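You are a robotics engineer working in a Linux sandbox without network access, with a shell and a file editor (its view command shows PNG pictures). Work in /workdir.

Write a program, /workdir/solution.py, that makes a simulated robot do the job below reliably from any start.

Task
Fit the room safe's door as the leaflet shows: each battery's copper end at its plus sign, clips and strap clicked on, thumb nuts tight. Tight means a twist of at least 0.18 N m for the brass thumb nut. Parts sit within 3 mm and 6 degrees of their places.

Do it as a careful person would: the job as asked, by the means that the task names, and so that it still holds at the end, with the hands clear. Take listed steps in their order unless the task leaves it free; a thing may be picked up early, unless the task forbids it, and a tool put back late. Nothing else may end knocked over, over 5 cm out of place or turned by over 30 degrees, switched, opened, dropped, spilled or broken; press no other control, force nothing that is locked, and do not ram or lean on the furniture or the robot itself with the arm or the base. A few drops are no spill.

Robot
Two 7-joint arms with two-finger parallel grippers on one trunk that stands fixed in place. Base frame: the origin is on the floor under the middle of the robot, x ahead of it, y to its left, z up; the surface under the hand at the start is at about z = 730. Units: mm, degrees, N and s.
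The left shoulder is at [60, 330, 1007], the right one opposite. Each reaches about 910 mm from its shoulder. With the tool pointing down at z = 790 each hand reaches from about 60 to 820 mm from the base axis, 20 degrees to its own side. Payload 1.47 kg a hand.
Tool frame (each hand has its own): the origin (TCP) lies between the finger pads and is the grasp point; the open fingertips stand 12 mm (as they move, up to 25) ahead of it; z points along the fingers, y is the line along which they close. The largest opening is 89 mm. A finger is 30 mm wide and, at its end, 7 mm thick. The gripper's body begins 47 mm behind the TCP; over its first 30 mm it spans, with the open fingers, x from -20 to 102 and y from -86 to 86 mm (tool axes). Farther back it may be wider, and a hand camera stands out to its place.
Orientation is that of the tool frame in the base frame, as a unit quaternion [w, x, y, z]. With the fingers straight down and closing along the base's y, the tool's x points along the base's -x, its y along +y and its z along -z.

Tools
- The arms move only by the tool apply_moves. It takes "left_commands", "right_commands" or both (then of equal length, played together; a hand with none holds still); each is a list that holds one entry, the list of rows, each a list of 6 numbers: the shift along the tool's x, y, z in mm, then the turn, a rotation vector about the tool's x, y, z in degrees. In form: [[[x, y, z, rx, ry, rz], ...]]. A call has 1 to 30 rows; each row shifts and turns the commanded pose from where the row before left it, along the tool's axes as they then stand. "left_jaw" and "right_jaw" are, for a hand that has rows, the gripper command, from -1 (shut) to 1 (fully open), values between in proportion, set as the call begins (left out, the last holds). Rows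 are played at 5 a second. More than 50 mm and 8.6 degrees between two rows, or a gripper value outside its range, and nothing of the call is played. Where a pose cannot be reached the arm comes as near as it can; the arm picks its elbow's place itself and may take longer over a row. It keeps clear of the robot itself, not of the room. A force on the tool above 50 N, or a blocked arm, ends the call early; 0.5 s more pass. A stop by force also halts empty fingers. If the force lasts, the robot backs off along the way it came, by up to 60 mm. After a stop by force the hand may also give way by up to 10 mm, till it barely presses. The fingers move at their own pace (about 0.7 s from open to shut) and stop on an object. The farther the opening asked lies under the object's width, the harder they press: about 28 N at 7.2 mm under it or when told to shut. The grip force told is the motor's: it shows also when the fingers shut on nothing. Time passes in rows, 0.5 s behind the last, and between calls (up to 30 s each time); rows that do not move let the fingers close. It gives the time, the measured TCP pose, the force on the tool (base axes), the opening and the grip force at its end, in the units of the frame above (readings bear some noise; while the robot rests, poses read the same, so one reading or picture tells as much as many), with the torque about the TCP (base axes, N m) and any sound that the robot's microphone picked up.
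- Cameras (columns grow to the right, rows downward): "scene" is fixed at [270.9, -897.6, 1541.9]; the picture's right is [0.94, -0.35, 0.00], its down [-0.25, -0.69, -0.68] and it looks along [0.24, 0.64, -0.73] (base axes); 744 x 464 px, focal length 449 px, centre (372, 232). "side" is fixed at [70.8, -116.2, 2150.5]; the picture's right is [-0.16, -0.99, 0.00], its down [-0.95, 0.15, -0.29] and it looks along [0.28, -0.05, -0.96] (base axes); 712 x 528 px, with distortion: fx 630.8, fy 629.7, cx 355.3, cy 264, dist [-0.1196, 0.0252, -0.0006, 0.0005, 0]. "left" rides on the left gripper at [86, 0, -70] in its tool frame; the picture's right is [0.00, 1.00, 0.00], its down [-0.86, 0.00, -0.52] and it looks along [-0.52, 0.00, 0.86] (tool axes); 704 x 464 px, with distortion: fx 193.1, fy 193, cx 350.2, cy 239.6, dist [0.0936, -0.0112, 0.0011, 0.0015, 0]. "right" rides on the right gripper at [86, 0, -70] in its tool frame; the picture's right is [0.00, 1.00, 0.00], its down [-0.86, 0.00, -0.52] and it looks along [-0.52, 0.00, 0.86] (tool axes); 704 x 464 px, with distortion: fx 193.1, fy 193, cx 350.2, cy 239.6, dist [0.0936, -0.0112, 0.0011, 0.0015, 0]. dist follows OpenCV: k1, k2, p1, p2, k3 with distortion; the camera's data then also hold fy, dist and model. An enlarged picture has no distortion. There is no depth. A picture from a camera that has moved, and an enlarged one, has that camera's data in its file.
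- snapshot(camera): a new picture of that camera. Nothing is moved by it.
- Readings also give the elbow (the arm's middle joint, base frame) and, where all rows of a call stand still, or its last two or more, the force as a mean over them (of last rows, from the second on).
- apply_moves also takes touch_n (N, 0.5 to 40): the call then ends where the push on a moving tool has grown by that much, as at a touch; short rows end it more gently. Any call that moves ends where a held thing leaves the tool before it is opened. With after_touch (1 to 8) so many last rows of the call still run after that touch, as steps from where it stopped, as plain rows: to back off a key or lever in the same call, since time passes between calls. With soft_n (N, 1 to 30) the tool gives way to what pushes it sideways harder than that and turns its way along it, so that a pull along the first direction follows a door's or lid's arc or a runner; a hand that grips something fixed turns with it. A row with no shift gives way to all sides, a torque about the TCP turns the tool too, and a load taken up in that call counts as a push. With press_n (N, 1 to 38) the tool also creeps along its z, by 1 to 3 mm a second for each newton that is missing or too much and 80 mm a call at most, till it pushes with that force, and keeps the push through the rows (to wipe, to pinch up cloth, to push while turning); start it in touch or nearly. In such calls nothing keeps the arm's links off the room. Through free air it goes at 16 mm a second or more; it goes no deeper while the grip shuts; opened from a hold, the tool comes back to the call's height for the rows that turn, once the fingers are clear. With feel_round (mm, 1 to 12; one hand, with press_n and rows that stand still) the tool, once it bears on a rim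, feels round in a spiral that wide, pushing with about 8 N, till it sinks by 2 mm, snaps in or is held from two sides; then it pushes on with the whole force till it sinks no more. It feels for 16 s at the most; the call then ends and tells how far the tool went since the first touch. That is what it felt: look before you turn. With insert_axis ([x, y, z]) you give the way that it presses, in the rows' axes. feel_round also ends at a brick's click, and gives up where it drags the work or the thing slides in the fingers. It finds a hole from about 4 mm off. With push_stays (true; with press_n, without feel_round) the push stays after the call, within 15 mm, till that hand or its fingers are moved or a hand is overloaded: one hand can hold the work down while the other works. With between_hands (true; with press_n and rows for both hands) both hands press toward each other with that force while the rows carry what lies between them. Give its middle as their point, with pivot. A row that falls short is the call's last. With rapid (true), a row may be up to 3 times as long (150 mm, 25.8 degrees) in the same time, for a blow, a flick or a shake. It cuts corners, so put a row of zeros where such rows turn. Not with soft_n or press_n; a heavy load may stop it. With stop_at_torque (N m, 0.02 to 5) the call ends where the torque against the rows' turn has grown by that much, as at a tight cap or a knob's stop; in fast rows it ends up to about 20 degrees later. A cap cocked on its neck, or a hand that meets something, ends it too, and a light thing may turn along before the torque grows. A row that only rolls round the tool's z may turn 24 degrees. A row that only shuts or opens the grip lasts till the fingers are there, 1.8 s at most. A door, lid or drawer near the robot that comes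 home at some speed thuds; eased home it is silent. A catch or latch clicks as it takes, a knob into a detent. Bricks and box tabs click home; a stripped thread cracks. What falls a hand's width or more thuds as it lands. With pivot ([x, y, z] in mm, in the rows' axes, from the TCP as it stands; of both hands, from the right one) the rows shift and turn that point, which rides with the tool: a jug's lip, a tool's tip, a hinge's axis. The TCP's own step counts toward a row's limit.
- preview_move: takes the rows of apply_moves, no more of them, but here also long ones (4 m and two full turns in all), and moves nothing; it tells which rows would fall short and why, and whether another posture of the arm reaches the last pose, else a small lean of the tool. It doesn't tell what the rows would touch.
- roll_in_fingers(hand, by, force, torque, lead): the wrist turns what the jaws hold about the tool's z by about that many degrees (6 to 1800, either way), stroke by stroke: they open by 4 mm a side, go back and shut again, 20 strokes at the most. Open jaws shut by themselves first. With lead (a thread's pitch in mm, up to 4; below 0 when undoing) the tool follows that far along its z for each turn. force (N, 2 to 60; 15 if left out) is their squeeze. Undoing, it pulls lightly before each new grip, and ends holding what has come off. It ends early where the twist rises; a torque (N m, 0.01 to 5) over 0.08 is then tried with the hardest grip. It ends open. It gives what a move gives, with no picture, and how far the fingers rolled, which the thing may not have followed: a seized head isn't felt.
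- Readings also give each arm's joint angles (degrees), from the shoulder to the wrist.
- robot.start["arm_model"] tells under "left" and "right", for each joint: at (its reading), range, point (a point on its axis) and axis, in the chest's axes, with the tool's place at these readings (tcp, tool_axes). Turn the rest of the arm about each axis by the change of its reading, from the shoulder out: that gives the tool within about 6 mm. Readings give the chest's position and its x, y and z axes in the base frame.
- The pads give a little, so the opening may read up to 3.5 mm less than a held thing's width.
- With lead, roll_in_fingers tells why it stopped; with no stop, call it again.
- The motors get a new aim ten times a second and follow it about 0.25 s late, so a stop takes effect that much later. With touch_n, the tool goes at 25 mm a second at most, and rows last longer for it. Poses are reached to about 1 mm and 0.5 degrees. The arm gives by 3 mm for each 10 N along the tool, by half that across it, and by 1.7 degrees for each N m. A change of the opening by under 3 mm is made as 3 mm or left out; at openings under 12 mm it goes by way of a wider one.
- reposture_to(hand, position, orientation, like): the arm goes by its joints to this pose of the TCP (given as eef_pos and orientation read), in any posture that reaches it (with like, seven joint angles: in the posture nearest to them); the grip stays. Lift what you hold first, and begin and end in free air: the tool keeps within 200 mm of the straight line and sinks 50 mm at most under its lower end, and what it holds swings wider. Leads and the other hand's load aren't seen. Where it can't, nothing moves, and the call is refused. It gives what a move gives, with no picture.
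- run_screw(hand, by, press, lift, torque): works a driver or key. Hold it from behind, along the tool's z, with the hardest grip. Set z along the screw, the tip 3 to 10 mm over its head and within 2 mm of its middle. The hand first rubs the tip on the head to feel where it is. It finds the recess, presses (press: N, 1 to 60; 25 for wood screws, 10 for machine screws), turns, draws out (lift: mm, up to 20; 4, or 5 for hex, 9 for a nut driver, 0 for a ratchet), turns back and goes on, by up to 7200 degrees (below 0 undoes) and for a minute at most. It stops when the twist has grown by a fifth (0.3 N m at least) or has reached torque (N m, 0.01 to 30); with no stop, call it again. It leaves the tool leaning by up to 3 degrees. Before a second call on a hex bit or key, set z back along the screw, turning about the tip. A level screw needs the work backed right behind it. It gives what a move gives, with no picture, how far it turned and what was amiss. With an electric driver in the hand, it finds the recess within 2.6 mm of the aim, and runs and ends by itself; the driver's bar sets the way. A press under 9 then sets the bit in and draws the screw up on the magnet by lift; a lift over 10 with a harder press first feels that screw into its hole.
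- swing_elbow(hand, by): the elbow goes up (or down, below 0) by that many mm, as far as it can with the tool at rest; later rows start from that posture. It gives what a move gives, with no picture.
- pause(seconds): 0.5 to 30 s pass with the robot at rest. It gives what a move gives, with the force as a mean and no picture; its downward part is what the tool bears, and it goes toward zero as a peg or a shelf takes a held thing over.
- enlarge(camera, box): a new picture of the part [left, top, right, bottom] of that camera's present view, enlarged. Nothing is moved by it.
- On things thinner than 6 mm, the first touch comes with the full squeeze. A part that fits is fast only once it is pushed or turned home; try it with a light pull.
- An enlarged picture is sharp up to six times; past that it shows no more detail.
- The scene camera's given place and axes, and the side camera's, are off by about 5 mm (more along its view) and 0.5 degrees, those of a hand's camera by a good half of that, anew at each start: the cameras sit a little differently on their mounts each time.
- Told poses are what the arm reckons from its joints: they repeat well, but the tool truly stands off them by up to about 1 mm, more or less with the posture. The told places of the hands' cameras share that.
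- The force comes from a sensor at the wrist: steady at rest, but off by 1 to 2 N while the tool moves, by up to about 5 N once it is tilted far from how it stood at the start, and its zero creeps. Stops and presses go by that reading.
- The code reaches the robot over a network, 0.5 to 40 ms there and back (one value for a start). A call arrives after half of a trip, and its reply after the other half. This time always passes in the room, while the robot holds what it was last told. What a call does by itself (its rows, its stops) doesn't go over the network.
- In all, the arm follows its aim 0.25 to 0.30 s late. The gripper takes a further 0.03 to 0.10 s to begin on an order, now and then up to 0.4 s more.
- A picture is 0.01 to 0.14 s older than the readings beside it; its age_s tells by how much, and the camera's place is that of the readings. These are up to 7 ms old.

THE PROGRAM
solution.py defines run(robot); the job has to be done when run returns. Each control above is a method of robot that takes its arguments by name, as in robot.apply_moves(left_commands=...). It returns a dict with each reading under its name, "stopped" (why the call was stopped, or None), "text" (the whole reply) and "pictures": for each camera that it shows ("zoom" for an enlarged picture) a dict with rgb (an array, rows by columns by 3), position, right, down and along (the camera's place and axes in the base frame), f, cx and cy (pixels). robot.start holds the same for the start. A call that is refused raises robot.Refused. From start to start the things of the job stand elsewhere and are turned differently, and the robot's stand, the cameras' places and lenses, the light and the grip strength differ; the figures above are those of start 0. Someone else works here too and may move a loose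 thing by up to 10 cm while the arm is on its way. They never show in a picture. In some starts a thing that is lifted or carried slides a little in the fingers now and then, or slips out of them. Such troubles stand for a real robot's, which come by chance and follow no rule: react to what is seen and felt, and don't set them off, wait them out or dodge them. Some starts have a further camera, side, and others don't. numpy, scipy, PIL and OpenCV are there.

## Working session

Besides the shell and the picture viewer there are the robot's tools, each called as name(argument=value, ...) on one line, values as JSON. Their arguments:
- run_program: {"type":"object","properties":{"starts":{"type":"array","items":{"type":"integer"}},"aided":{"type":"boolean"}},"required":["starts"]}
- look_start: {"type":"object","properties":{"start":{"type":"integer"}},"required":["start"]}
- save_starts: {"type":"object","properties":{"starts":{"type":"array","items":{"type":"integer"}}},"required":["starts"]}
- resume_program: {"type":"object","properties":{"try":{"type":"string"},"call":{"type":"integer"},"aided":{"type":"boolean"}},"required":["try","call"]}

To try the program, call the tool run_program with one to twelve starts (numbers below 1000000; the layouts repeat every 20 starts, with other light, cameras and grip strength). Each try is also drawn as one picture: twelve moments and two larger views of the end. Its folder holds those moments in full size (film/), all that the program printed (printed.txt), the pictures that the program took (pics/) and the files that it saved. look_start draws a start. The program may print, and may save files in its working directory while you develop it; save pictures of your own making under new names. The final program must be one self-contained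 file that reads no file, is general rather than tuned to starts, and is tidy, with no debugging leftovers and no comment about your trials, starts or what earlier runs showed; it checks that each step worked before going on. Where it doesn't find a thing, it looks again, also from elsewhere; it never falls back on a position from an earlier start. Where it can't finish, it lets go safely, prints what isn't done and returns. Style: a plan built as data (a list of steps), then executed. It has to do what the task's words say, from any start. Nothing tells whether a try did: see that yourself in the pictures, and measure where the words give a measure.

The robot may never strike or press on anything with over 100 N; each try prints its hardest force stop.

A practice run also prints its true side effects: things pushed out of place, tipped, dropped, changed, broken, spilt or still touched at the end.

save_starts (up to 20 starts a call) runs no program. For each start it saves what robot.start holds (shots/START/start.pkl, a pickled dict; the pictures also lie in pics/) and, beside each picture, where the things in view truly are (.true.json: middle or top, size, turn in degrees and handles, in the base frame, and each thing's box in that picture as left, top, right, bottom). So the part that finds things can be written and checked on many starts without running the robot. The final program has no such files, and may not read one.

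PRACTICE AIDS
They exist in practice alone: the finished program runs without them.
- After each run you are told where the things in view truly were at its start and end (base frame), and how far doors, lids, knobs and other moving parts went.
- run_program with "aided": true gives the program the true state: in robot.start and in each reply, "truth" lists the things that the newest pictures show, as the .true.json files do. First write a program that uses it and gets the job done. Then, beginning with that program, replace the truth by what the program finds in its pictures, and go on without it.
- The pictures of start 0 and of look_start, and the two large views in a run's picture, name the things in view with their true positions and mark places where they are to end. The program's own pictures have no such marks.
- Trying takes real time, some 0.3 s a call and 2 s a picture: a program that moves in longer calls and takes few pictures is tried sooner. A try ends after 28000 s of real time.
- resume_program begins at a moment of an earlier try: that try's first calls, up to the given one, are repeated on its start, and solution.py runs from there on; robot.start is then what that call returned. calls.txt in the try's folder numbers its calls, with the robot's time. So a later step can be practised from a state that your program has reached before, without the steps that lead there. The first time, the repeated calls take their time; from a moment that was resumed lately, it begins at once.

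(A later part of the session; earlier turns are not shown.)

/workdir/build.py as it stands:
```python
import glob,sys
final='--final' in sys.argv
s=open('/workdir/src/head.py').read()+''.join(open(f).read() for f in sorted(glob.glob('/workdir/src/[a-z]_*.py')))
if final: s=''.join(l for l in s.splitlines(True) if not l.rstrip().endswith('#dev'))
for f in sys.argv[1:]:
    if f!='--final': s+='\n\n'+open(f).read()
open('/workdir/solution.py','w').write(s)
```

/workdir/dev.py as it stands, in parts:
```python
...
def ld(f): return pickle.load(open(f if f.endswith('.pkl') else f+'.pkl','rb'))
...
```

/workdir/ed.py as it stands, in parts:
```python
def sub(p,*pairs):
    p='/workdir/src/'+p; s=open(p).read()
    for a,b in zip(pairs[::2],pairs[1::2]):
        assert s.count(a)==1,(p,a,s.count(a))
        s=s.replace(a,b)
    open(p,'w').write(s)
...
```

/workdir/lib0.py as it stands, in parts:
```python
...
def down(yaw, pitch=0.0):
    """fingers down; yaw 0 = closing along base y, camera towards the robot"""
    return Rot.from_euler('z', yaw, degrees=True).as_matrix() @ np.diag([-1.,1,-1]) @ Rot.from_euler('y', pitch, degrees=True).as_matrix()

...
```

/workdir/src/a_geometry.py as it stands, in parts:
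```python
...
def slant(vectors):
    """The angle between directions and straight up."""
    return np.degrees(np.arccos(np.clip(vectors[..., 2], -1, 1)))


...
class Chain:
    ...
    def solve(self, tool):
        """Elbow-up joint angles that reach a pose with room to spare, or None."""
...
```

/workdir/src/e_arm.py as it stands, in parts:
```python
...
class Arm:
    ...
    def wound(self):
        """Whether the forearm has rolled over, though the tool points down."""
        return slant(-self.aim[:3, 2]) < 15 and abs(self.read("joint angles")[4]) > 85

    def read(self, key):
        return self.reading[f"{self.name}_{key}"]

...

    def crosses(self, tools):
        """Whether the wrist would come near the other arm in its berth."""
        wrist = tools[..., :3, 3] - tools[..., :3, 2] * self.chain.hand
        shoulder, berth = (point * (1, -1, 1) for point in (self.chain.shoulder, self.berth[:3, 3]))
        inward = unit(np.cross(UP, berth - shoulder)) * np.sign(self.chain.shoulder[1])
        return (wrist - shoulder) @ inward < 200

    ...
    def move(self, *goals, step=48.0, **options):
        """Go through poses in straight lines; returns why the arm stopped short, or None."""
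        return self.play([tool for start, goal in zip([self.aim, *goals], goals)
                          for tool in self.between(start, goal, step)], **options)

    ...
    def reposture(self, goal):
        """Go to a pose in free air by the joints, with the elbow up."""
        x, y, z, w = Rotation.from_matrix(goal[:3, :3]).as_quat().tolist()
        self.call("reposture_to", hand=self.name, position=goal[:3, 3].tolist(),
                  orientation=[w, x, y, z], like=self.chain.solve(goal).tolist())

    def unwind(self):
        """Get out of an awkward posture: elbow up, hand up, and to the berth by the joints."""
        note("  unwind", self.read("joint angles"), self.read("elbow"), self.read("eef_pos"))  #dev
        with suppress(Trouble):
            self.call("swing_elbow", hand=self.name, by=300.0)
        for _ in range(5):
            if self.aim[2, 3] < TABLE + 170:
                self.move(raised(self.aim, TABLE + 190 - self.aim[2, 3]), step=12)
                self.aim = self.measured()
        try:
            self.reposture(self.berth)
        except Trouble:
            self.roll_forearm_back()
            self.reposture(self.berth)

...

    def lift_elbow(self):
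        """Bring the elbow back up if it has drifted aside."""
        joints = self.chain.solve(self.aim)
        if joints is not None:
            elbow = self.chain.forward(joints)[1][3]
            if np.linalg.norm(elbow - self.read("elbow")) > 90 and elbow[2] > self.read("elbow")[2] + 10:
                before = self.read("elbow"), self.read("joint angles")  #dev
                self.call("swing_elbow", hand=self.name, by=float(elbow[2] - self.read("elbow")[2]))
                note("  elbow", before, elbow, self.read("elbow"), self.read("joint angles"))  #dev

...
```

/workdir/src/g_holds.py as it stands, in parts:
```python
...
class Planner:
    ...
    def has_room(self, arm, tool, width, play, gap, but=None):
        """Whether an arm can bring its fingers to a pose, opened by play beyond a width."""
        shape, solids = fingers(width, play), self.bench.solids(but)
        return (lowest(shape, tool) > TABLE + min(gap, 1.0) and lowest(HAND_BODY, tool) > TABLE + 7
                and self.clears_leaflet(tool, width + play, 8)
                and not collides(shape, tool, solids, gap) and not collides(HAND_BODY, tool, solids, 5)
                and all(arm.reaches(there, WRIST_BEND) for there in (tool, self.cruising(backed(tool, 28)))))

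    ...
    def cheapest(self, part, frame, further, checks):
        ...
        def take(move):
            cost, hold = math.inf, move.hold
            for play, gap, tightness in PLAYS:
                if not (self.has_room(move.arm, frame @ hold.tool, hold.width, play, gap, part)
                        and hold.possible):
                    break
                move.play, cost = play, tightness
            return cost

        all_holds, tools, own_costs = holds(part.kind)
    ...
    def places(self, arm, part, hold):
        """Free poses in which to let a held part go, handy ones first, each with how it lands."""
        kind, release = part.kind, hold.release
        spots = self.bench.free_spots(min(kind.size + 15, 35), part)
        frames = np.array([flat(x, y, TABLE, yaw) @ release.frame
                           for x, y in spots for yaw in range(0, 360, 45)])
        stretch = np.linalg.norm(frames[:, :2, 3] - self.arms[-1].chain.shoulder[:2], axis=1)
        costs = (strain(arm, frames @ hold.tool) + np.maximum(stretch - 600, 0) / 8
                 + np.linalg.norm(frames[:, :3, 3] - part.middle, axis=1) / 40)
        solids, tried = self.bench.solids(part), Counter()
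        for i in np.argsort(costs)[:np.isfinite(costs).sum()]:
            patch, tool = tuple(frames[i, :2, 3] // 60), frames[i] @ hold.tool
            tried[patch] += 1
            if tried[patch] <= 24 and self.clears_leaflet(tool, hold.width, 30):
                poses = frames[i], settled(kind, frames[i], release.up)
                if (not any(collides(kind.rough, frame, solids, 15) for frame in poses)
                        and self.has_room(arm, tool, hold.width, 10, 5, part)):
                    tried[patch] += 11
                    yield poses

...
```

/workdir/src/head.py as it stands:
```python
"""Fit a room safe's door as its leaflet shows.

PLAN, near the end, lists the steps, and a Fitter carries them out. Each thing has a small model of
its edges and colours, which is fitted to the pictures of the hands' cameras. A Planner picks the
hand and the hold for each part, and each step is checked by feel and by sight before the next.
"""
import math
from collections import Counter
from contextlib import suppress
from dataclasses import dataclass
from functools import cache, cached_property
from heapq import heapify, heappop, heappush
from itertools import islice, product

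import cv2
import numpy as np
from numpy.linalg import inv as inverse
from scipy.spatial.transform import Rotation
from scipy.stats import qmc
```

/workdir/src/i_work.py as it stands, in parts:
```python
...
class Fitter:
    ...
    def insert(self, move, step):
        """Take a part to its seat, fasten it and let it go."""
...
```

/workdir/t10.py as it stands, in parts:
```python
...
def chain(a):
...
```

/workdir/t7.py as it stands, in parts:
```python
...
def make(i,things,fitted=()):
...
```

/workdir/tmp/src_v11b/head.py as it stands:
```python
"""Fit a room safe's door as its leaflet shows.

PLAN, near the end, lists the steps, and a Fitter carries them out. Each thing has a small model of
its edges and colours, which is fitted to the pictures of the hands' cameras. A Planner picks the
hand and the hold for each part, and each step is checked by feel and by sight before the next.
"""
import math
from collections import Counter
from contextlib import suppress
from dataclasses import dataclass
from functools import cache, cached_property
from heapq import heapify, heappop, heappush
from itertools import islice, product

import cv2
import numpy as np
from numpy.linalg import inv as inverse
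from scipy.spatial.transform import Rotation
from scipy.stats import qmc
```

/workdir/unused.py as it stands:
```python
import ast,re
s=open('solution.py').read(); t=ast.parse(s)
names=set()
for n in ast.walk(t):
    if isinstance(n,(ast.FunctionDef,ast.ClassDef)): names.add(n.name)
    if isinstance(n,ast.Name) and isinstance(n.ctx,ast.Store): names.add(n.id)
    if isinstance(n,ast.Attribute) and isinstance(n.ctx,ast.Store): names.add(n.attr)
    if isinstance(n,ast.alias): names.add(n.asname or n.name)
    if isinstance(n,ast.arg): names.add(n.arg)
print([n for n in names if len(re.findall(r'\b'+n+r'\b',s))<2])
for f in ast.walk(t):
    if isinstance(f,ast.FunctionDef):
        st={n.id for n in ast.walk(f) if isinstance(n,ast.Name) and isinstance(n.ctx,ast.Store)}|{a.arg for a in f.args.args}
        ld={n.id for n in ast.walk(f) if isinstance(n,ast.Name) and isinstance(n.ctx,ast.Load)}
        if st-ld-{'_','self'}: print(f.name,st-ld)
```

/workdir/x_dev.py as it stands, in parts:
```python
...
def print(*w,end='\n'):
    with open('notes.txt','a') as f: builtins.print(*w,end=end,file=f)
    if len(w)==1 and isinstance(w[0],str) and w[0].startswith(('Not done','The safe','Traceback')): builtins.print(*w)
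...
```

View /workdir/runs/034_start11/film.png

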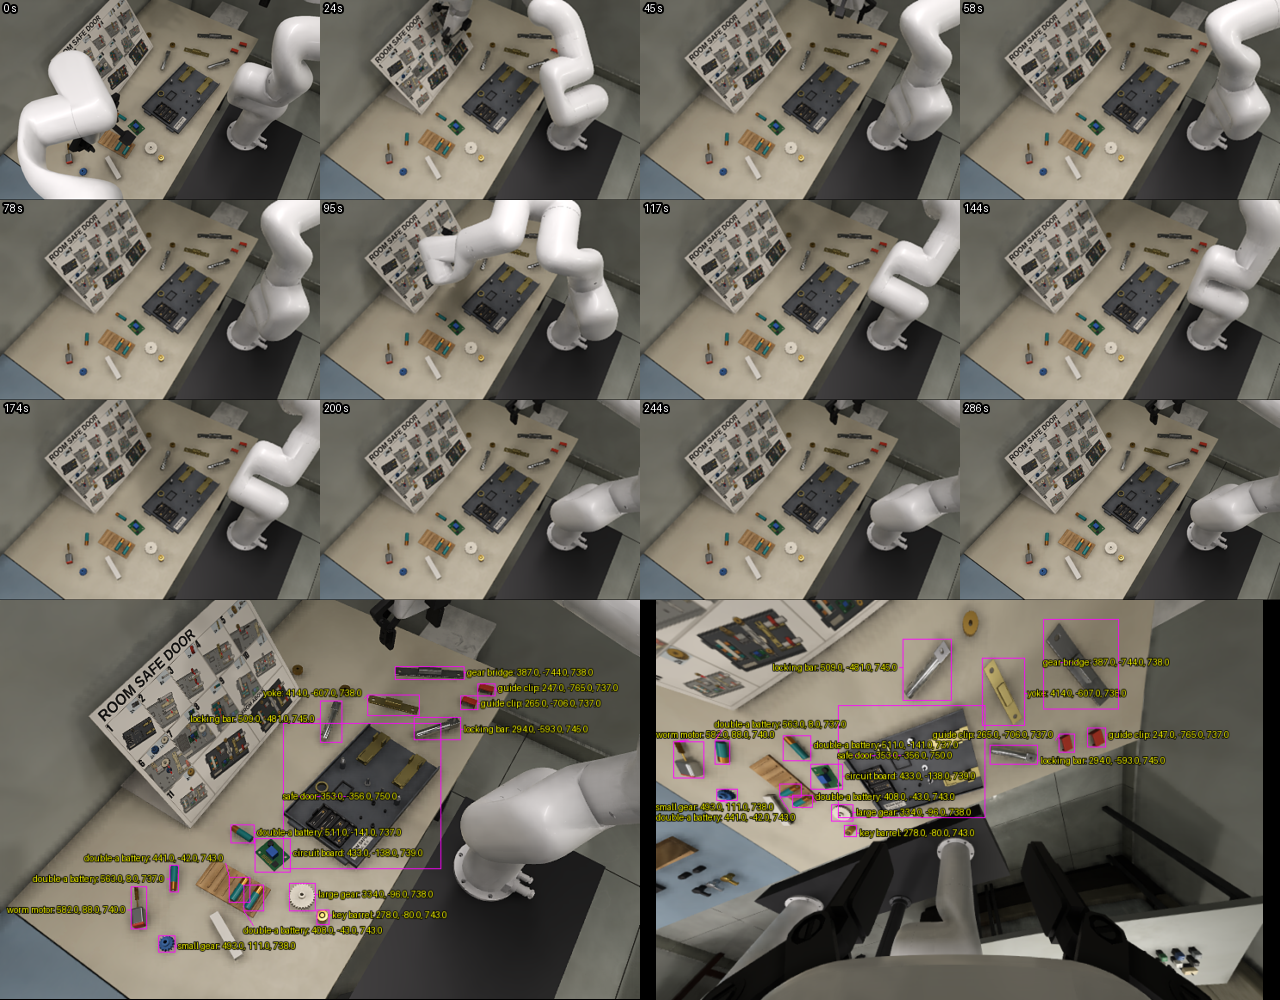

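```bash
cd /workdir && cat runs/030_start11/notes.txt runs/031_start11/notes.txt runs/032_start11/notes.txt | cut -c1-200; sed -n 280,310p runs/029_start11/notes.txt | cut -c1-200; grep -n "hand\b\|self.hand" src/a_geometry.py | head; cat > /tmp/j.py <<'E'
import sys; sys.path.insert(0,'.')
from t7 import *
Bs=ld('tmp/benches.pkl'); f=make(11,Bs[11]); a=f.arms[0]
print(a.chain.hand,a.chain.crank,a.chain.span)
E
python /tmp/j.py
```

```text
out [111.7, -48.4, -121.9, 160.8, -6.7, -76.2, -42.2] [530.9, -379.0, 900.3] 75 12.3
side [72.4, -57.6, -90.8, 133.7, -17.4, 45.8, -7.3] [501.0, -379.6, 901.2] 45 15.1
flipped [71.9, -23.5, -74.8, 133.7, -27.8, 55.8, 14.7] [471.3, -378.6, 900.3] 0 17.0
  OK berth [-25.6, -27.6, -0.8, 123.3, -0.3, 84.1, -1.1] [360.5, -480.8, 1086.9] 0 19.6
  OK home [-25.5, -27.5, -0.9, 123.3, -0.3, 84.2, -1.0] [360.5, -480.8, 1086.9] 0 20.4
out [112.2, -47.7, -122.1, 161.1, -6.1, -76.4, -41.7] [529.0, -379.0, 899.5] 75 24.8
side [72.0, -59.2, -90.5, 134.1, -19.9, 46.1, -5.6] [498.8, -379.2, 899.7] 45 27.6
flipped [72.4, -24.5, -75.0, 133.8, -29.2, 56.6, 15.7] [469.6, -379.1, 899.8] 0 29.3
  OK inplace [-5.7, -5.7, -1.2, 135.1, 0.0, 50.8, -0.2] [469.6, -379.0, 899.7] 0 31.6
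  OK home [-25.4, -27.5, -0.9, 123.4, -0.3, 84.0, -1.4] [360.7, -479.6, 1086.6] 0 33.9
out [111.9, -47.0, -122.5, 161.1, -6.3, -75.9, -40.9] [529.4, -382.0, 899.4] 74 38.9
side [71.8, -59.7, -90.5, 133.9, -20.4, 46.3, -4.9] [499.0, -381.5, 900.0] 45 42.5
flipped [72.1, -24.9, -75.0, 133.9, -29.4, 56.6, 16.1] [469.3, -381.0, 900.1] 0 44.4
  OK r320z920 [-6.9, -26.5, -0.2, 150.3, -0.2, 56.2, 0.0] [377.7, -369.6, 919.7] 0 46.9
  OK home [-25.9, -27.8, -0.6, 123.6, -0.1, 84.1, -1.6] [359.4, -480.3, 1086.7] 0 48.2
out [112.5, -48.2, -122.3, 160.9, -5.9, -76.8, -41.9] [529.8, -379.6, 898.5] 75 52.4
side [72.1, -59.0, -90.7, 133.9, -19.7, 46.0, -5.4] [499.8, -380.3, 899.6] 45 55.2
flipped [72.5, -24.2, -75.4, 133.6, -28.6, 56.5, 15.3] [470.4, -380.0, 900.0] 0 57.1
  OK lean30 [4.8, 1.5, -11.8, 128.9, 1.0, 19.8, -0.9] [615.8, -398.2, 959.5] 30 59.4
  OK home [-25.7, -27.8, -0.8, 123.6, -0.2, 83.9, -1.3] [360.2, -480.5, 1086.6] 0 61.4
out [112.2, -47.3, -122.2, 161.3, -5.8, -76.3, -41.2] [528.0, -379.5, 898.9] 74 65.7
side [150.8, -43.4, -117.6, 117.3, 98.0, -86.4, -106.2] [498.6, -379.6, 899.2] 45 68.7
flipped [120.6, -53.2, -94.3, 105.9, 125.1, -77.3, -139.3] [468.8, -379.3, 900.0] 0 70.4
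  OK berth [-25.6, -27.6, -0.9, 123.3, -0.2, 84.2, -1.5] [359.9, -480.7, 1087.3] 0 75.8
  OK home [-25.6, -27.6, -0.9, 123.3, -0.2, 84.2, -1.5] [360.2, -480.6, 1087.2] 0 76.6
out [113.2, -46.9, -123.4, 160.8, -6.3, -76.6, -40.5] [529.6, -380.8, 898.5] 75 81.1
side [151.0, -43.3, -118.0, 117.5, 97.5, -86.2, -105.7] [500.5, -380.2, 899.1] 45 83.9
flipped [120.7, -52.6, -94.8, 106.0, 125.3, -76.6, -139.3] [469.8, -380.2, 899.4] 0 85.7
  OK inplace [-2.4, -5.8, -4.6, 135.2, -0.5, 50.6, 0.3] [469.2, -380.5, 899.0] 0 89.9
  OK home [-25.5, -28.1, -0.9, 123.8, -0.2, 83.8, -1.4] [359.4, -480.4, 1087.3] 1 91.4
out [112.2, -47.5, -122.2, 161.3, -5.7, -76.2, -41.2] [527.9, -379.2, 897.2] 74 95.5
side [72.3, -58.8, -90.9, 133.8, -19.2, 46.4, -5.8] [498.4, -380.0, 898.5] 45 98.3
flipped [72.4, -23.9, -75.3, 133.6, -28.2, 56.8, 15.3] [468.1, -379.9, 898.8] 1 100.3
high [40.0, -44.8, -43.4, 121.3, -28.8, 93.9, 28.7] [360.6, -481.1, 1086.3] 0 102.1
  OK berth [-26.0, -27.5, -0.4, 123.3, -0.3, 84.2, -1.1] [360.6, -480.3, 1087.0] 0 104.2
  OK home [-25.9, -27.6, -0.5, 123.3, -0.4, 84.1, -1.0] [360.3, -480.3, 1087.2] 0 105.0
out [111.4, -48.4, -121.7, 161.2, -6.5, -76.1, -42.2] [528.8, -378.4, 899.8] 75 109.3
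side [72.1, -58.2, -90.7, 134.1, -18.5, 45.9, -6.4] [498.7, -378.9, 899.8] 45 112.1
flipped [71.4, -23.6, -74.5, 133.9, -27.8, 56.1, 14.5] [469.1, -379.6, 899.8] 0 113.8
high [39.4, -44.4, -42.9, 121.4, -28.4, 93.6, 28.4] [361.0, -479.3, 1087.1] 0 116.2
  OK r320z920 [-25.9, -26.4, -0.4, 150.2, -0.4, 56.3, 0.4] [347.0, -472.2, 919.7] 0 119.1
  OK home [-27.1, -27.6, 0.4, 123.2, 0.3, 84.2, -1.9] [360.7, -479.9, 1087.5] 0 120.4
out [111.9, -48.6, -121.8, 160.9, -5.8, -76.8, -42.6] [529.5, -380.3, 899.0] 75 125.1
side [71.8, -57.9, -90.7, 134.3, -18.2, 45.5, -6.6] [499.1, -380.5, 899.7] 45 127.9
flipped [71.4, -23.3, -74.7, 133.8, -27.3, 56.1, 14.3] [468.9, -380.8, 899.5] 0 129.7
high [39.2, -44.7, -42.7, 121.7, -28.6, 93.5, 28.7] [360.3, -479.4, 1086.8] 0 131.3
  OK lean30 [-19.0, 1.5, -7.4, 128.9, 0.8, 19.7, -0.7] [561.7, -578.9, 959.3] 30 133.5
  OK home [-25.9, -27.8, -0.6, 123.6, -0.2, 83.9, -1.3] [360.0, -480.1, 1087.2] 0 135.5
out [110.8, -49.0, -120.9, 161.3, -6.0, -76.0, -43.1] [528.7, -378.3, 899.3] 75 140.1
side [150.6, -43.0, -117.5, 117.7, 97.9, -85.8, -106.3] [499.3, -378.6, 899.3] 45 142.9
flipped [120.8, -53.3, -94.4, 105.7, 125.2, -77.3, -139.2] [469.3, -378.9, 899.5] 0 144.8
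high [85.7, -39.2, -71.4, 98.7, 143.0, -94.7, -139.3] [360.0, -480.4, 1087.6] 0 146.4
  OK inplace [-26.0, -27.7, -0.5, 123.4, -0.2, 84.2, 0.1] [359.8, -480.5, 1087.7] 0 151.9
  OK home [-27.4, -27.6, 0.6, 123.3, 0.4, 84.2, -1.9] [360.9, -479.8, 1087.6] 0 152.7
flipped [144.1, -25.5, -140.8, 100.7, 161.6, -60.1, -170.1] [470.8, -379.4, 900.8] 0 18.4
leant [151.6, -60.1, -142.2, 58.2, 148.0, -94.8, -175.3] [496.3, -451.1, 872.1] 23 19.8
  unwind [151.6, -60.1, -142.2, 58.2, 148.0, -94.8, -175.3] [317.1, -432.0, 1117.1] [496.3, -451.1, 872.1]
  ok [-25.3, -27.4, -1.0, 123.1, -0.4, 84.3, -1.2] [360.7, -480.3, 1087.2] 0 29.6
flipped [144.6, -25.4, -141.4, 100.8, 161.8, -60.1, -170.3] [469.7, -379.8, 900.1] 0 40.1
leant [135.5, -63.8, -109.6, 76.8, 127.8, -94.6, -175.4] [488.7, -432.3, 878.8] 17 41.6
  unwind [135.5, -63.8, -109.6, 76.8, 127.8, -94.6, -175.4] [288.0, -484.1, 1121.1] [488.7, -432.3, 878.8]
  ok [-26.5, -27.6, 0.0, 123.3, -0.1, 84.2, -1.7] [360.3, -479.9, 1086.9] 0 50.7
flipped [143.9, -26.0, -140.4, 100.5, 161.3, -60.5, -169.6] [470.4, -379.5, 900.4] 0 61.3
leant [160.1, -61.6, -162.4, 52.5, 174.8, -94.9, -128.2] [499.1, -399.6, 860.9] 29 64.2
  unwind [160.1, -61.6, -162.4, 52.5, 174.8, -94.9, -128.2] [330.0, -410.8, 1102.0] [499.1, -399.6, 860.9]
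  ok [-26.3, -27.5, -0.4, 123.2, 0.1, 84.4, -1.5] [360.0, -480.1, 1086.8] 0 74.5
flipped [145.0, -25.4, -142.0, 100.8, 161.8, -60.0, -170.5] [469.6, -380.4, 899.5] 0 85.0
leant [121.4, -79.2, -79.7, 98.9, 107.4, -94.6, -175.2] [494.3, -401.6, 886.5] 6 87.5
  unwind [121.4, -79.2, -79.7, 98.9, 107.4, -94.6, -175.2] [253.0, -546.9, 1071.0] [494.3, -401.6, 886.5]
  ok [-27.3, -27.5, 0.5, 123.2, 0.3, 84.3, -1.7] [360.0, -480.3, 1087.0] 0 95.5
flipped [139.5, -27.6, -133.9, 101.0, 157.4, -61.0, -166.7] [470.4, -380.0, 900.0] 0 105.8
leant [146.1, -38.5, -121.5, 94.3, 144.8, -67.6, -147.0] [499.8, -300.1, 900.0] 0 106.8
  unwind [146.1, -38.5, -121.5, 94.3, 144.8, -67.6, -147.0] [253.9, -406.8, 1219.0] [499.8, -300.1, 900.0]
  ok [-27.2, -27.5, 0.3, 123.3, 0.2, 84.3, -2.0] [359.9, -480.7, 1086.7] 0 113.6
flipped [-30.3, 23.9, 31.2, 100.4, 165.8, -59.3, -174.1] [470.5, -379.8, 900.6] 0 22.6
leant [-28.0, 59.7, 36.9, 58.3, 148.7, -94.5, -175.6] [496.9, -450.6, 873.0] 23 23.9
  unwind [-28.0, 59.7, 36.9, 58.3, 148.7, -94.5, -175.6] [316.8, -431.0, 1119.2] [496.9, -450.6, 873.0]
  ok [-26.0, -27.8, -0.5, 123.5, -0.1, 84.2, -1.5] [359.4, -480.1, 1087.2] 0 32.7
flipped [-33.3, 25.1, 35.5, 100.2, 163.5, -60.0, -171.9] [470.6, -379.5, 899.8] 0 47.3
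leant [-44.3, 63.5, 70.2, 77.0, 127.8, -94.6, -175.3] [488.2, -432.2, 879.1] 17 48.9
  unwind [-44.3, 63.5, 70.2, 77.0, 127.8, -94.6, -175.3] [288.0, -483.1, 1122.1] [488.2, -432.2, 879.1]
  ok [-25.8, -27.7, -0.7, 123.4, -0.2, 84.2, -1.2] [359.4, -480.2, 1087.2] 0 57.5
flipped [-30.4, 24.5, 31.7, 100.1, 165.3, -60.0, -174.1] [469.8, -379.7, 899.9] 0 72.3
leant [-19.8, 61.9, 17.4, 52.2, 175.1, -95.0, -127.7] [499.3, -399.3, 860.1] 29 75.1
  unwind [-19.8, 61.9, 17.4, 52.2, 175.1, -95.0, -127.7] [331.1, -411.0, 1100.8] [499.3, -399.3, 860.1]
  ok [-25.1, -27.4, -1.1, 123.2, -0.6, 84.4, -1.0] [359.9, -480.4, 1087.0] 0 84.8
flipped [-30.7, 24.3, 31.7, 100.2, 165.6, -59.5, -174.1] [471.1, -379.5, 900.1] 0 99.5
leant [-58.4, 79.2, 100.4, 98.4, 107.5, -94.8, -175.3] [495.8, -402.0, 887.8] 6 101.4
  unwind [-58.4, 79.2, 100.4, 98.4, 107.5, -94.8, -175.3] [253.9, -546.9, 1071.0] [495.8, -402.0, 887.8]
  ok [-26.0, -27.8, -0.6, 123.5, -0.1, 84.2, -1.3] [359.1, -480.1, 1087.3] 0 109.4
flipped [-30.4, 24.1, 31.4, 100.5, 165.7, -59.5, -174.3] [469.5, -379.6, 899.6] 0 124.2
leant [-27.4, 33.8, 46.8, 93.5, 153.0, -64.6, -153.4] [500.2, -300.5, 898.7] 0 125.2
  unwind [-27.4, 33.8, 46.8, 93.5, 153.0, -64.6, -153.4] [249.0, -385.1, 1229.9] [500.2, -300.5, 898.7]
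  ok [-26.3, -27.9, -0.1, 123.7, -0.1, 84.0, -1.3] [359.7, -479.7, 1086.7] 0 131.8
  [p107]  [p108]  [p109]  identify thumb nut [(0.58, array([ 548., -439.,  743.]), 90), (0.56, array([ 546., -436.,  743.]), 90), (0.26, array([ 545., -435.,  737.]), 0)]
 ferry right 25.2 40 14 70.2 [ 524.71 -455.49  730.52] 5.0 pick 50.0 put 35.0
  elbow ([248.0, -210.9, 1205.1], [36.3, 38.4, -17.0, 118.9, 112.0, -43.0, -34.9]) [ 178.49 -316.33 1279.82] [247.1, -210.9, 1206.2] [36.4, 38.3, -17.1, 119.1, 111.8, -42.9, -34.6]
  [p110]  see thumb nut 0.72 [ 0.08 -0.9   1.52] [-0.3   0.02 -0.  ]
  grip 25.2 14 24.0 28.0 [-1.0, -0.6, 0.1] [37.5, 48.7, -20.4, 117.3, 106.9, -36.5, -25.5] [-0.21 -0.29 -0.06] [ 537.51 -418.11  759.66]
  [p111]  held 0.85 moved [ 0.16 -0.36 -0.6 ] [-0.07 -2.48  0.11]
  [p112]  load 0.92 0.92 0.94 0 [0. 0. 0.] [-0. -0.  0.] 24.0
first thumb nut: something lies where the thumb nut was to go
STEP first thumb nut 827.6
  [p113]  load 0.91 0.91 0.94 0 [-0.  0.  0.] [-0.  0.  0.] 24.0
  missed [-18.41 -24.54 -21.62] [13.31  1.48 19.62] time: 832.1 | left_eef_pos: [360.0, 479.2, 1086.8] | left_orientation: [0.0, 0.976, 0.216, -0.001] | left_contact_force: [0.0, 0.1, 0.6] | left_wris
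  missed [-18.36 -24.4  -21.54] [13.31  1.48 19.62] time: 832.8 | left_eef_pos: [360.2, 479.2, 1086.8] | left_orientation: [0.0, 0.976, 0.216, -0.002] | left_contact_force: [0.0, 0.1, 0.5] | left_wris
  unwind [-38.1, 76.3, 36.0, 36.7, 169.5, -95.4, -130.3] [310.9, -488.1, 1034.9] [510.7, -486.5, 820.5]
first thumb nut: reposture_to was refused (it found no way there; nothing moved)
STEP first thumb nut 840.8
  [p114]  load 0.54 0.82 0.96 1 [ 0.49  0.01 -0.65] [-0.    0.02 -0.  ] 24.0
  missed [-54.74 -20.73 -20.34] [-4.29 16.19 -7.42] time: 843.5 | left_eef_pos: [360.2, 479.0, 1086.8] | left_orientation: [0.0, 0.977, 0.215, -0.001] | left_contact_force: [-0.2, 0.2, 0.5] | left_wri
  missed [-54.67 -20.37 -20.14] [-4.33 16.09 -7.41] time: 844.3 | left_eef_pos: [360.3, 479.0, 1086.8] | left_orientation: [0.0, 0.977, 0.215, -0.002] | left_contact_force: [-0.1, 0.2, 0.5] | left_wri
  unwind [-44.9, 27.6, 17.2, 80.3, 175.0, -94.6, -170.9] [199.0, -446.0, 1243.1] [368.9, -530.3, 1016.3]
first thumb nut: reposture_to was refused (it found no way there; nothing moved)
  [p115]  load 0.82 0.82 0.96 0 [ 0. -0. -0.] [-0.  0. -0.] 24.0
  missed [-56.95 -22.21 -22.17] [-4.21 16.1  -7.84] time: 849.4 | left_eef_pos: [360.2, 479.1, 1086.8] | left_orientation: [0.0, 0.977, 0.215, -0.001] | left_contact_force: [0.1, -0.1, 0.4] | left_wri
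  missed [-56.22 -21.08 -21.22] [-4.04 16.09 -7.35] time: 850.2 | left_eef_pos: [360.2, 479.1, 1086.8] | left_orientation: [0.0, 0.977, 0.215, -0.002] | left_contact_force: [0.1, -0.2, 0.4] | left_wri
  unwind [-44.9, 27.4, 17.1, 80.3, 175.4, -94.7, -170.9] [197.9, -446.1, 1244.2] [369.0, -529.4, 1018.1]
The right hand isn't parked: reposture_to was refused (it found no way there; nothing moved)
Not done: first thumb nut, second thumb nut
MEM 244 MB cpu 220
110:        self.hand, self.crank = -wrist[2], math.hypot(*wrist[:2])
138:        out = tools[..., :3, 3] - ahead * self.hand - self.shoulder
246.79492143082666 76.1604044375459 639.8592609017004
```

```bash
cd /workdir && for f in t10.py t11.py t29.py t32.py t33.py t34.py; do echo "== $f"; head -c 1500 $f; done; cat dev.py
```

```text
== t10.py
from s4 import *
from multiprocessing import Pool
class R:
    def __init__(s,n): s.start=ld(f'shots/{n}/start.pkl')
def setup(run,n):
    L=ld(run+'/log.pkl'); e=[e for e in L if e['tag']=='see'][0]; B=bench_of(e)
    for t in B.loose+[B.rack]: B.ground=cv2.convexHull(np.vstack([B.ground,footprint(t)]))
    B.loose.append(Thing(KN[e['kind']],e['frame']))
    A=[Arm(R(n),'left'),Arm(R(n),'right')]
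    return B,Planner(B,A)
def chain(a):
    n,name,ri,seed=a; kind=KN[name]; rng=np.random.default_rng(seed)
    B,P=setup(f'runs/017_start{n}',n); step=[s for s in PLAN if s.kind is kind][0]
    part=[t for t in B.loose if t.kind is kind][0]; home=part.middle
    for _ in range(200):
        part.frame=flat(*(home[:2]+rng.normal(0,25,2)),TABLE,rng.uniform(0,360))@kind.rests[ri]
        if not collides(kind.rough,part.frame,B.solids(part),1): break
    x,y,z,yaw=step.seat; seat=raised(B.door.frame@flat(x,y,z,yaw or 0),step.stand); out='%d %-13s t%3d %s:'%(n,name,part.tilt,part.middle[:2].round()); t0=time.process_time()
    for k in range(5):
        m=P.choose([part],seat,LEAN_TO_FINISH[step.finish])
        if not m: out+=' NO WAY'; break
        tool=part.frame@m.hold.tool
        if m.to_seat: out+=' | seat w%.0f pick%.0f put%.0f'%(m.hold.width,slant(-tool[:3,2]),m.hold.lean); break
        r=m.hold.release; out+=' | w%.0f c%.0f pick%.0f put%.0f tilt%.0f drop%.1f ->%.0f'%(m.hold.width,m.hold.cost,slant(-tool[:3,2]),slant(-(m.goal@m.hold.tool)[:3,2]),slant(m.goal[:3,2]),lowest(ki== t11.py
from t10 import *
kind=KN[sys.argv[1]]; rest=kind.rests[int(sys.argv[2])]; rows=[]
print('core',kind.core,'rest tilt',slant(rest[:3,2]),'topples to',slant(kind.topples(*rest[2,:3].round(2))))
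for h in holds(kind)[0]:
    T=raised(rest,TABLE)@h.tool; l=slant(-T[:3,2])
    if l<=MOST_LEAN and lowest(fingers(h.width,9),T)>TABLE+1 and lowest(HAND_BODY,T)>TABLE+7 and h.possible and T[2,0]>=-1e-6:
        r=h.release; rows.append((r.cost+h.cost+l/2+30*abs(T[2,1]),h.width,h.cost,l,abs(T[2,1]),h.lean,slant(r.frame[:3,2]),lowest(kind.rough,r.frame),slant(r.up),*h.tool[:3,3]+h.tool[:3,2]*fingertip(h.width)))
print(len(rows)); print('total width cost pick roll lean tilt drop lands tip')
for r in sorted(rows)[:int(sys.argv[3]) if len(sys.argv)>3 else 8]: print(' '.join('%6.1f'%x for x in r))
== t29.py
# Monte-Carlo of fallen poses: python t29.py seed count [kind words]
from t7 import *
Bs=ld('tmp/benches.pkl'); seed,N=int(sys.argv[1]),int(sys.argv[2]); words=sys.argv[3:]
r=np.random.default_rng(seed); steps=[s for s in PLAN if not words or any(w in s.name for w in words)]
def case(n):
    r=np.random.default_rng([seed,n]); i=int(r.integers(20)); step=steps[n%len(steps)]; f=make(i,Bs[i]); B=f.bench
    for a in f.arms: a.aim=a.berth
    for s in PLAN:
        p=[p for p in B.loose if p.kind is s.kind][0]; B.loose.remove(p)
        if s is step: break
        p.frame=B.door.frame@f.seat_of(s); B.fitted[s]=p
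    seat=raised(B.door.frame@f.seat_of(step),step.stand); k=step.kind; ondoor=r.random()<0.5
    ri=int(r.integers(len(k.rests)))
    for _ in range(400):
        xy=p.middle[:2]+(seat[:2,3]-p.middle[:2])*r.uniform(0,1.05)+r.normal(0,20,2)
        F=flat(*xy,TABLE,r.uniform(0,360))@k.rests[ri]; d=carry(inverse(B.door.frame),[*xy,TABLE])
        if ondoor!=(abs(d[0])<150 and abs(d[1])<95): continue
        if ondoor: F=raised(F,5.3+B.door.frame[2,3]-TABLE)
        if not collides(k.rough,F,B.solids(),0.1): break
    else: return None
    p.frame=F; B.loose.append(p); return f,p,step,seat,i,ri,d
if __name__=='__main__':
  bad=Counter(); tot=Counter()
  for n in range(N):
    c=case(n)
    if not c: continue
    f,p,step,seat,i,ri,d=c; P=f.planner; t=time.time(); txt=[]; ok=False; yaw=heading((inverse(f.bench.door.frame)@p.frame)[:3,1 if abs(p.frame[2,1])<.7 else 0])
    for== t32.py
from s4 import *
# terms of the score for a pose found from a guess: RUN/START:n x y rest
def terms(a,xy,ri):
    run,e,B,P=entry(a); kind=KN[e['kind']]; pt=np.array([*xy,742.]); others=B.near(pt,170)
    O=[Overhead(p,1.5,others,pt,35) for p in P]
    for o in O:
      for s in o.search(kind,kind.rests[ri],1):
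        t=Thing(kind,s.frame)
        for sh in (1,.3): t.refit(P,np.array((6,6,6,16,16,12))*sh,others)
        shown,usual=(sum(p.contour(kind.shape,*how)[2].sum() for p in P) for how in ((t.frame,others),(settled(kind,t.frame),)))
        print(a,'seed',round(s.score,3),s.frame[:3,3].round(),'fit',round(t.score,2),t.middle.round(),round(t.tilt),'col',[round(float(q.colours(t)),2) for q in O],'tell',[round(q.telltale(t),2) for q in O],'shows',[round(float(p.shows(t,others)),2) for p in P],'ratio %.2f'%(shown/usual),'pl',plausibility(t,others))
    return e
if __name__=='__main__':
    e=terms('023/1:25',(316,-406),0); print(e['frame'][:3,3],e['radius'])
    terms('023/2:62',(432,111),1)
== t33.py
from s4 import *
run,e,B,P=entry('023/1:23'); kind=BAR
t=B.identify(kind,P,e['frame'][:3,3],e['radius'],1)[0]; print(t.middle,heading(t.frame[:3,0]))
run,e,B,P=entry('023/1:25'); pt=e['frame'][:3,3]; others=B.near(pt,170)
O=[Overhead(p,1.5,others,pt,35) for p in P]
for o in O:
    print([(s.middle.round(),round(heading(s.frame[:3,0])),round(s.score,3)) for s in o.search(kind,kind.rests[0],2)], o.grid[0,0],o.grid[-1,-1])
    j=o.judge(t,2,2); print('judge',j.score,o.colours(j),o.telltale(j),j.middle)
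tile([crop(p,t,330) for p in P],3)
== t34.py
from dev import *
r=np.random.default_rng(0); U=unit(r.normal(size=(400,3)))
for k in KN.values():
    if not k.falls: continue
    ends=[]
    for u in U:
        v=k.topples(*k.topples(*u.round(2)))
        if k.period<90: v=np.array([np.hypot(*v[:2]),0,v[2]])
        for e in ends:
            if e[0]@v>0.99: e[1]+=1; break
        else: ends.append([v,1])
    out=[]
    for v,n in sorted(ends,key=lambda e:-e[1]):
        listed=any(max((flat(0,0,0,a)[:3,:3]@rest[2,:3])@v for a in np.arange(0,360,k.period if k.period>90 else 5))>0.995 for rest in k.rests)
        if n>=6: out.append('%s%d%% %s'%('' if listed else 'NEW ',n/4,righting(v).round()))
    print(k.name,'; '.join(out))
import glob,pickle,sys,os
_src=open('/workdir/src/head.py').read()+''.join(open(f).read() for f in sorted(glob.glob('/workdir/src/[a-z]_*.py')))
exec(compile(_src,'/workdir/solution.py','exec'))
np.set_printoptions(precision=2,suppress=True,linewidth=170)
def ld(f): return pickle.load(open(f if f.endswith('.pkl') else f+'.pkl','rb'))
def ortho(pic,frame,xr,yr,z,s=4,grid=10):
    xs=np.arange(xr[0],xr[1],1/s); ys=np.arange(yr[1],yr[0],-1/s)
    X,Y=np.meshgrid(xs,ys); P=carry(frame,np.dstack([X,Y,X*0+z]))
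    im=sample(pic.rgb,pic.project(P))[:,:,::-1].copy()
    im=(255*(im/255.)**0.7).astype(np.uint8); o=im.copy()
    for x in range(-(-xr[0]//grid)*grid,xr[1],grid):
        u=int((x-xr[0])*s); cv2.line(o,(u,0),(u,im.shape[0]),(0,255,255) if x%50 else (0,0,255),1)
    for y in range(-(-yr[0]//grid)*grid,yr[1],grid):
        v=int((yr[1]-y)*s); cv2.line(o,(0,v),(im.shape[1],v),(0,255,255) if y%50 else (0,0,255),1)
    im=cv2.addWeighted(im,.75,o,.25,0)
    for x in range(-(-xr[0]//grid)*grid,xr[1],grid): cv2.putText(im,str(x),(int((x-xr[0])*s)-8,10),0,.33,(255,255,255),1)
    for y in range(-(-yr[0]//grid)*grid,yr[1],grid): cv2.putText(im,str(y),(0,int((yr[1]-y)*s)+3),0,.33,(255,255,255),1)
    return im
def overlay(pic,items,k=1,gamma=.7,im=None):
    if im is None: im=cv2.resize((255*(pic.rgb[:,:,::-1]/255.)**gamma).astype(np.uint8),None,fx=k,fy=k,interpolation=cv2.INTER_CUBIC)
    for i,it in enumerate(items):
        P,T,W=pic.contour(it[0],it[1],it[2] if len(it)>2 else ())
        for u,v in (pic.project(P)+.5)*k-.5: cv2.circle(im,(int(u*16),int(v*16)),12,[(0,255,0),(255,0,255),(0,0,255),(255,255,0)][i%4],-1,cv2.LINE_AA,4)
    return im
def tile(ims,cols,out='/workdir/tmp/m.png',labels=None):
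    H=max(i.shape[0] for i in ims); W=max(i.shape[1] for i in ims); rows=-(-len(ims)//cols)
    M=np.zeros((rows*H,cols*W,3),np.uint8)
    for k,im in enumerate(ims):
        M[k//cols*H:k//cols*H+im.shape[0],k%cols*W:k%cols*W+im.shape[1]]=im
        if labels: cv2.putText(M,str(labels[k]),(k%cols*W+3,k//cols*H+14),0,.45,(0,255,255),1)
    cv2.imwrite(out,M)
KN={k.name:k for k in list(globals().values()) if isinstance(k,Kind)}
@cache
def tables(run,hand):
    T=[]
    for n in range(1,11):
        if not os.path.exists(f'{run}/p{n}.pkl'): break
        d=ld(f'{run}/p{n}.pkl')
        if d['hand']==hand and d['width']>80: T.append(table_colour(cv2.imdecode(d['jpg'],-1)))
    return np.median(T,axis=0)
def getpic(run,n,screens=True):
    d=ld(f'{run}/p{n}.pkl'); d['rgb']=cv2.imdecode(d['jpg'],-1)
    if d.get('bgr'): d['rgb']=d['rgb'][:,:,::-1].copy()
    p=Picture(d,d['mount'],[fingers(round(d['width']))] if screens else [],d['table'] if 'table' in d else tables(run,d['hand'])); p.w=d['width']; p.n=n; return p
def show(run,sel,cols=2,k=1,raw=False):
    L=ld(f'{run}/log.pkl'); ims=[]; lab=[]
    for i in sel:
        e=L[i]; p=getpic(run,e['n']); im=overlay(p,[] if raw else [(KN[e['kind']].shape,e['frame'])]); ims.append(cv2.resize(im,None,fx=k,fy=k,interpolation=cv2.INTER_AREA)); lab.append(f"{i} {e['tag']} {e['kind']} p{e['n']}")
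    tile(ims,cols,labels=lab)
def note(*w): print(*w)
def record(*a): pass
def apart(a,b): return float(np.linalg.norm(a[:2,3]-b[:2,3]))
```

```bash
cd /workdir && cat t29.py | tail -14; cat > /tmp/e1.py <<'E'
from ed import sub
import re
s=open('src/e_arm.py').read()
a=s.index('        try:\n            self.reposture(self.berth)\n'); b=s.index('    def lift_elbow')
s=s[:a]+'        self.reposture(self.berth)\n\n'+s[b:]
open('src/e_arm.py','w').write(s)
E
python -c "import sys; sys.path.insert(0,'.'); exec(open('/tmp/e1.py').read())"; (time OMP_NUM_THREADS=1 timeout 280 python t29.py 5 72 > tmp/t29_before.txt) 2>&1 | grep real; tail -30 tmp/t29_before.txt
```

```text
  for n in range(N):
    c=case(n)
    if not c: continue
    f,p,step,seat,i,ri,d=c; P=f.planner; t=time.time(); txt=[]; ok=False; yaw=heading((inverse(f.bench.door.frame)@p.frame)[:3,1 if abs(p.frame[2,1])<.7 else 0])
    for _ in range(5):
        m=P.choose([p],seat,LEAN_TO_FINISH[step.finish])
        if not m: break
        R=m.hold.release
        if m.to_seat: ok=True; txt.append('D%d'%m.hold.lean); break
        txt.append('F(w%g l%d p%d pick%d put%d drop%d ->%d)'%(m.hold.width,m.hold.lean,m.play,slant(-(p.frame@m.hold.tool)[:3,2]),slant(-(m.goal@m.hold.tool)[:3,2]),lowest(p.kind.rough,m.goal)-TABLE+.5,slant(R.up)))
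        p.frame=settled(p.kind,m.goal,R.up)
    key=p.kind.name,ri,'door' if abs(d[0])<150 and abs(d[1])<95 else 'table'; tot[key]+=1; bad[key]+=not ok
    print('ok ' if ok else 'BAD',n,'L%d'%i,*key,d[:2].round(),round(yaw),' '.join(txt),'%.0fs'%(time.time()-t),flush=True)
  print({k:(bad[k],tot[k]) for k in sorted(tot) if bad[k]}, sum(bad.values()), sum(tot.values()))
real	2m57.764s
ok  43 L5 small gear 2 door [ 40. -76.] -95 F(w25.6 l90 p9 pick0 put55 drop0 ->0) D0 3s
ok  44 L10 large gear 2 door [-88. -80.] -3 F(w47.45 l40 p14 pick50 put27 drop0 ->0) D0 5s
BAD 45 L14 circuit board 3 table [-422.   17.] 105  0s
ok  46 L1 battery 0 table [-109. -124.] -110 D0 0s
ok  47 L19 battery 0 table [-219.  113.] -14 D0 0s
ok  48 L7 battery 0 table [197. -78.] -171 D0 0s
ok  49 L10 battery 0 table [-224.  -47.] 144 D0 0s
BAD 50 L17 strap 1 door [-78.  34.] 104  2s
ok  51 L19 gear bridge 2 table [229.  45.] -96 F(w23.2 l130 p14 pick49 put62 drop0 ->0) D0 3s
ok  52 L9 thumb nut 2 table [178. -44.] -71 F(w25.2 l80 p9 pick10 put45 drop0 ->0) D0 1s
ok  53 L17 thumb nut 0 table [  32. -144.] -161 D0 0s
ok  54 L12 locking bar 1 door [146.   6.] -174 F(w18 l90 p9 pick40 put57 drop0 ->2) D0 7s
ok  55 L4 locking bar 2 table [348.  52.] 123 F(w0 l90 p0 pick0 put90 drop0 ->3) D0 0s
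ok  56 L16 clip 1 door [108.  78.] -16 F(w15.3 l90 p5 pick0 put55 drop7 ->0) D0 4s
ok  57 L14 clip 1 table [238. -27.] 82 F(w33.6 l59 p14 pick30 put50 drop0 ->0) D0 1s
ok  58 L16 yoke 0 door [123.  18.] 176 D0 0s
ok  59 L4 key barrel 1 door [-120.   61.] 75 F(w20 l50 p5 pick45 put32 drop1 ->0) D0 7s
ok  60 L15 motor 3 table [-337.    5.] 106 F(w24 l40 p14 pick50 put37 drop0 ->0) D0 1s
BAD 61 L1 small gear 3 door [ 47. -17.] 23  2s
ok  62 L5 large gear 1 table [ -18. -131.] 77 F(w47.45 l140 p5 pick40 put62 drop0 ->0) D0 2s
ok  63 L5 circuit board 0 door [-30. -34.] -131 D0 0s
ok  64 L18 battery 0 table [-177.  133.] 87 D0 0s
ok  65 L9 battery 0 door [-62.  15.] -150 F(w14 l0 p5 pick0 put0 drop0 ->0) D0 2s
ok  66 L10 battery 0 table [-252.   21.] -14 D0 0s
ok  67 L1 battery 0 door [-61. -80.] -92 D10 1s
ok  68 L2 strap 1 table [-414.  176.] 37 F(w4 l90 p14 pick60 put55 drop0 ->0) D0 0s
ok  69 L11 gear bridge 2 table [261.  39.] 80 F(w23.2 l130 p14 pick50 put62 drop0 ->0) D0 2s
BAD 70 L15 thumb nut 1 door [ 7. 51.] 117  2s
BAD 71 L17 thumb nut 1 door [ 40. -56.] 25  1s
{('battery', 0, 'door'): (1, 6), ('circuit board', 2, 'table'): (1, 1), ('circuit board', 3, 'table'): (2, 2), ('small gear', 3, 'door'): (1, 1), ('strap', 1, 'door'): (1, 1), ('thumb nut', 0, 'door'): (1, 2), ('thumb nut', 1, 'door'): (2, 3)} 9 72
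```

```bash
cd /workdir && cat > /tmp/e1.py <<'E'
from ed import sub
sub('e_arm.py', '''        """Whether the forearm has rolled over, though the tool points down."""
        return slant(-self.aim[:3, 2]) < 15 and abs(self.read("joint angles")[4]) > 85
''', '''        """Whether the forearm has rolled over, with the tool pointing down or an empty hand flipped."""
        roll, bend = self.read("joint angles")[4:6]
        return abs(roll) > 85 and (slant(-self.aim[:3, 2]) < 15 or bend < 0 and not self.load)
''',
'''    def crosses(self, tools):
''', '''    def overhangs(self, tool):
        """Whether a pose within reach points out past the forearm's line, where the wrist may flip."""
        return abs(self.chain.solve(tool)[4]) > 90

    def crosses(self, tools):
''')
sub('g_holds.py', '''                move.play, cost = play, tightness
            return cost
''', '''                move.play, cost = play, tightness
            return cost + 20 * (math.isfinite(cost) and move.arm.overhangs(frame @ hold.tool))
''',
'''                        and self.has_room(arm, tool, hold.width, 10, 5, part)):
''', '''                        and self.has_room(arm, tool, hold.width, 10, 5, part) and not arm.overhangs(tool)):
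''')
E
python -c "import sys; sys.path.insert(0,'.'); exec(open('/tmp/e1.py').read())"; (time OMP_NUM_THREADS=1 timeout 400 python t29.py 5 72 > tmp/t29_after.txt) 2>&1 | grep real & OMP_NUM_THREADS=1 python t7.py > tmp/t7_after.txt; wait; diff <(sed 's/ [0-9]*s$//' tmp/t29_before.txt) <(sed 's/ [0-9]*s$//' tmp/t29_after.txt); grep -c . tmp/t7_after.txt; grep -o "[a-z]*:[^ ]*NO[A-Z]*[^ ]*\|[a-z]*:[^ ]*![A-Z]*" tmp/t7_after.txt; grep -o "^[0-9]* \|[a-z]*:\[[^]]*\][^ ]*" tmp/t7_after.txt | tr '\n' ' '
```

```text
real	2m53.623s
9c9
< ok  8 L9 large gear 2 door [-12.  -2.] 53 F(w47.45 l40 p14 pick50 put30 drop0 ->0) D0
---
> ok  8 L9 large gear 2 door [-12.  -2.] 53 F(w47.45 l80 p14 pick10 put54 drop0 ->0) D0
18c18
< ok  17 L12 thumb nut 1 door [131.   4.] -79 F(w25.2 l130 p5 pick50 put34 drop0 ->89) F(w25.2 l40 p9 pick51 put25 drop0 ->0) D0
---
> ok  17 L12 thumb nut 1 door [131.   4.] -79 F(w25.2 l130 p5 pick50 put34 drop0 ->89) F(w25.2 l70 p14 pick24 put37 drop0 ->0) D0
26c26
< ok  25 L1 small gear 1 door [ 41. -20.] 10 F(w25.6 l149 p3 pick30 put55 drop0 ->89) F(w25.6 l80 p14 pick17 put54 drop0 ->0) D0
---
> ok  25 L1 small gear 1 door [ 41. -20.] 10 F(w25.6 l149 p3 pick30 put55 drop0 ->89) F(w25.6 l80 p5 pick17 put54 drop0 ->0) D0
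45c45
< ok  44 L10 large gear 2 door [-88. -80.] -3 F(w47.45 l40 p14 pick50 put27 drop0 ->0) D0
---
> ok  44 L10 large gear 2 door [-88. -80.] -3 F(w47.45 l50 p14 pick40 put37 drop0 ->0) D0
61c61
< ok  60 L15 motor 3 table [-337.    5.] 106 F(w24 l40 p14 pick50 put37 drop0 ->0) D0
---
> ok  60 L15 motor 3 table [-337.    5.] 106 F(w24 l59 p14 pick30 put54 drop0 ->0) D0
69c69
< ok  68 L2 strap 1 table [-414.  176.] 37 F(w4 l90 p14 pick60 put55 drop0 ->0) D0
---
> ok  68 L2 strap 1 table [-414.  176.] 37 F(w4 l90 p14 pick50 put62 drop0 ->0) D0
20
0  battery:[l25/0/9]r0/0/14 battery:[l26/0/14]r1/0/14 strap:[l14/0/14]r1/0/14 1  2  3  4  5  gear:[l56/10/14~]r0/0/14 strap:[l13/0/14]r1/0/14 6  7  battery:[l37/10/14]r1/0/14 nut:[r28/10/14~ SHORT1]r0/0/14~ 8  9  10  11  nut:[r54/10/14~ SHORT1]r25/0/14 12  13  battery:[l21/0/14]r4/0/14 battery:[r67/19/14]r3/0/14 strap:[l16/0/14]r3/0/14 14  nut:[r35/10/14]r0/0/14 15  board:[l39/10/14]l3/0/14 battery:[r44/10/14]r2/0/14 16  17  motor:[l14/0/14]r1/0/14 battery:[r41/0/14~]r3/0/14 18  battery:[l59/29/14]l2/0/14 19  
```

```bash
cd /workdir && python build.py --final && awk 'length>110' solution.py; python unused.py; cp solution.py tmp/final_v12.py; rm -rf tmp/src_v12; cp -r src tmp/src_v12; python build.py x_dev.py
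```

```text
['__post_init__', '__lt__']
```

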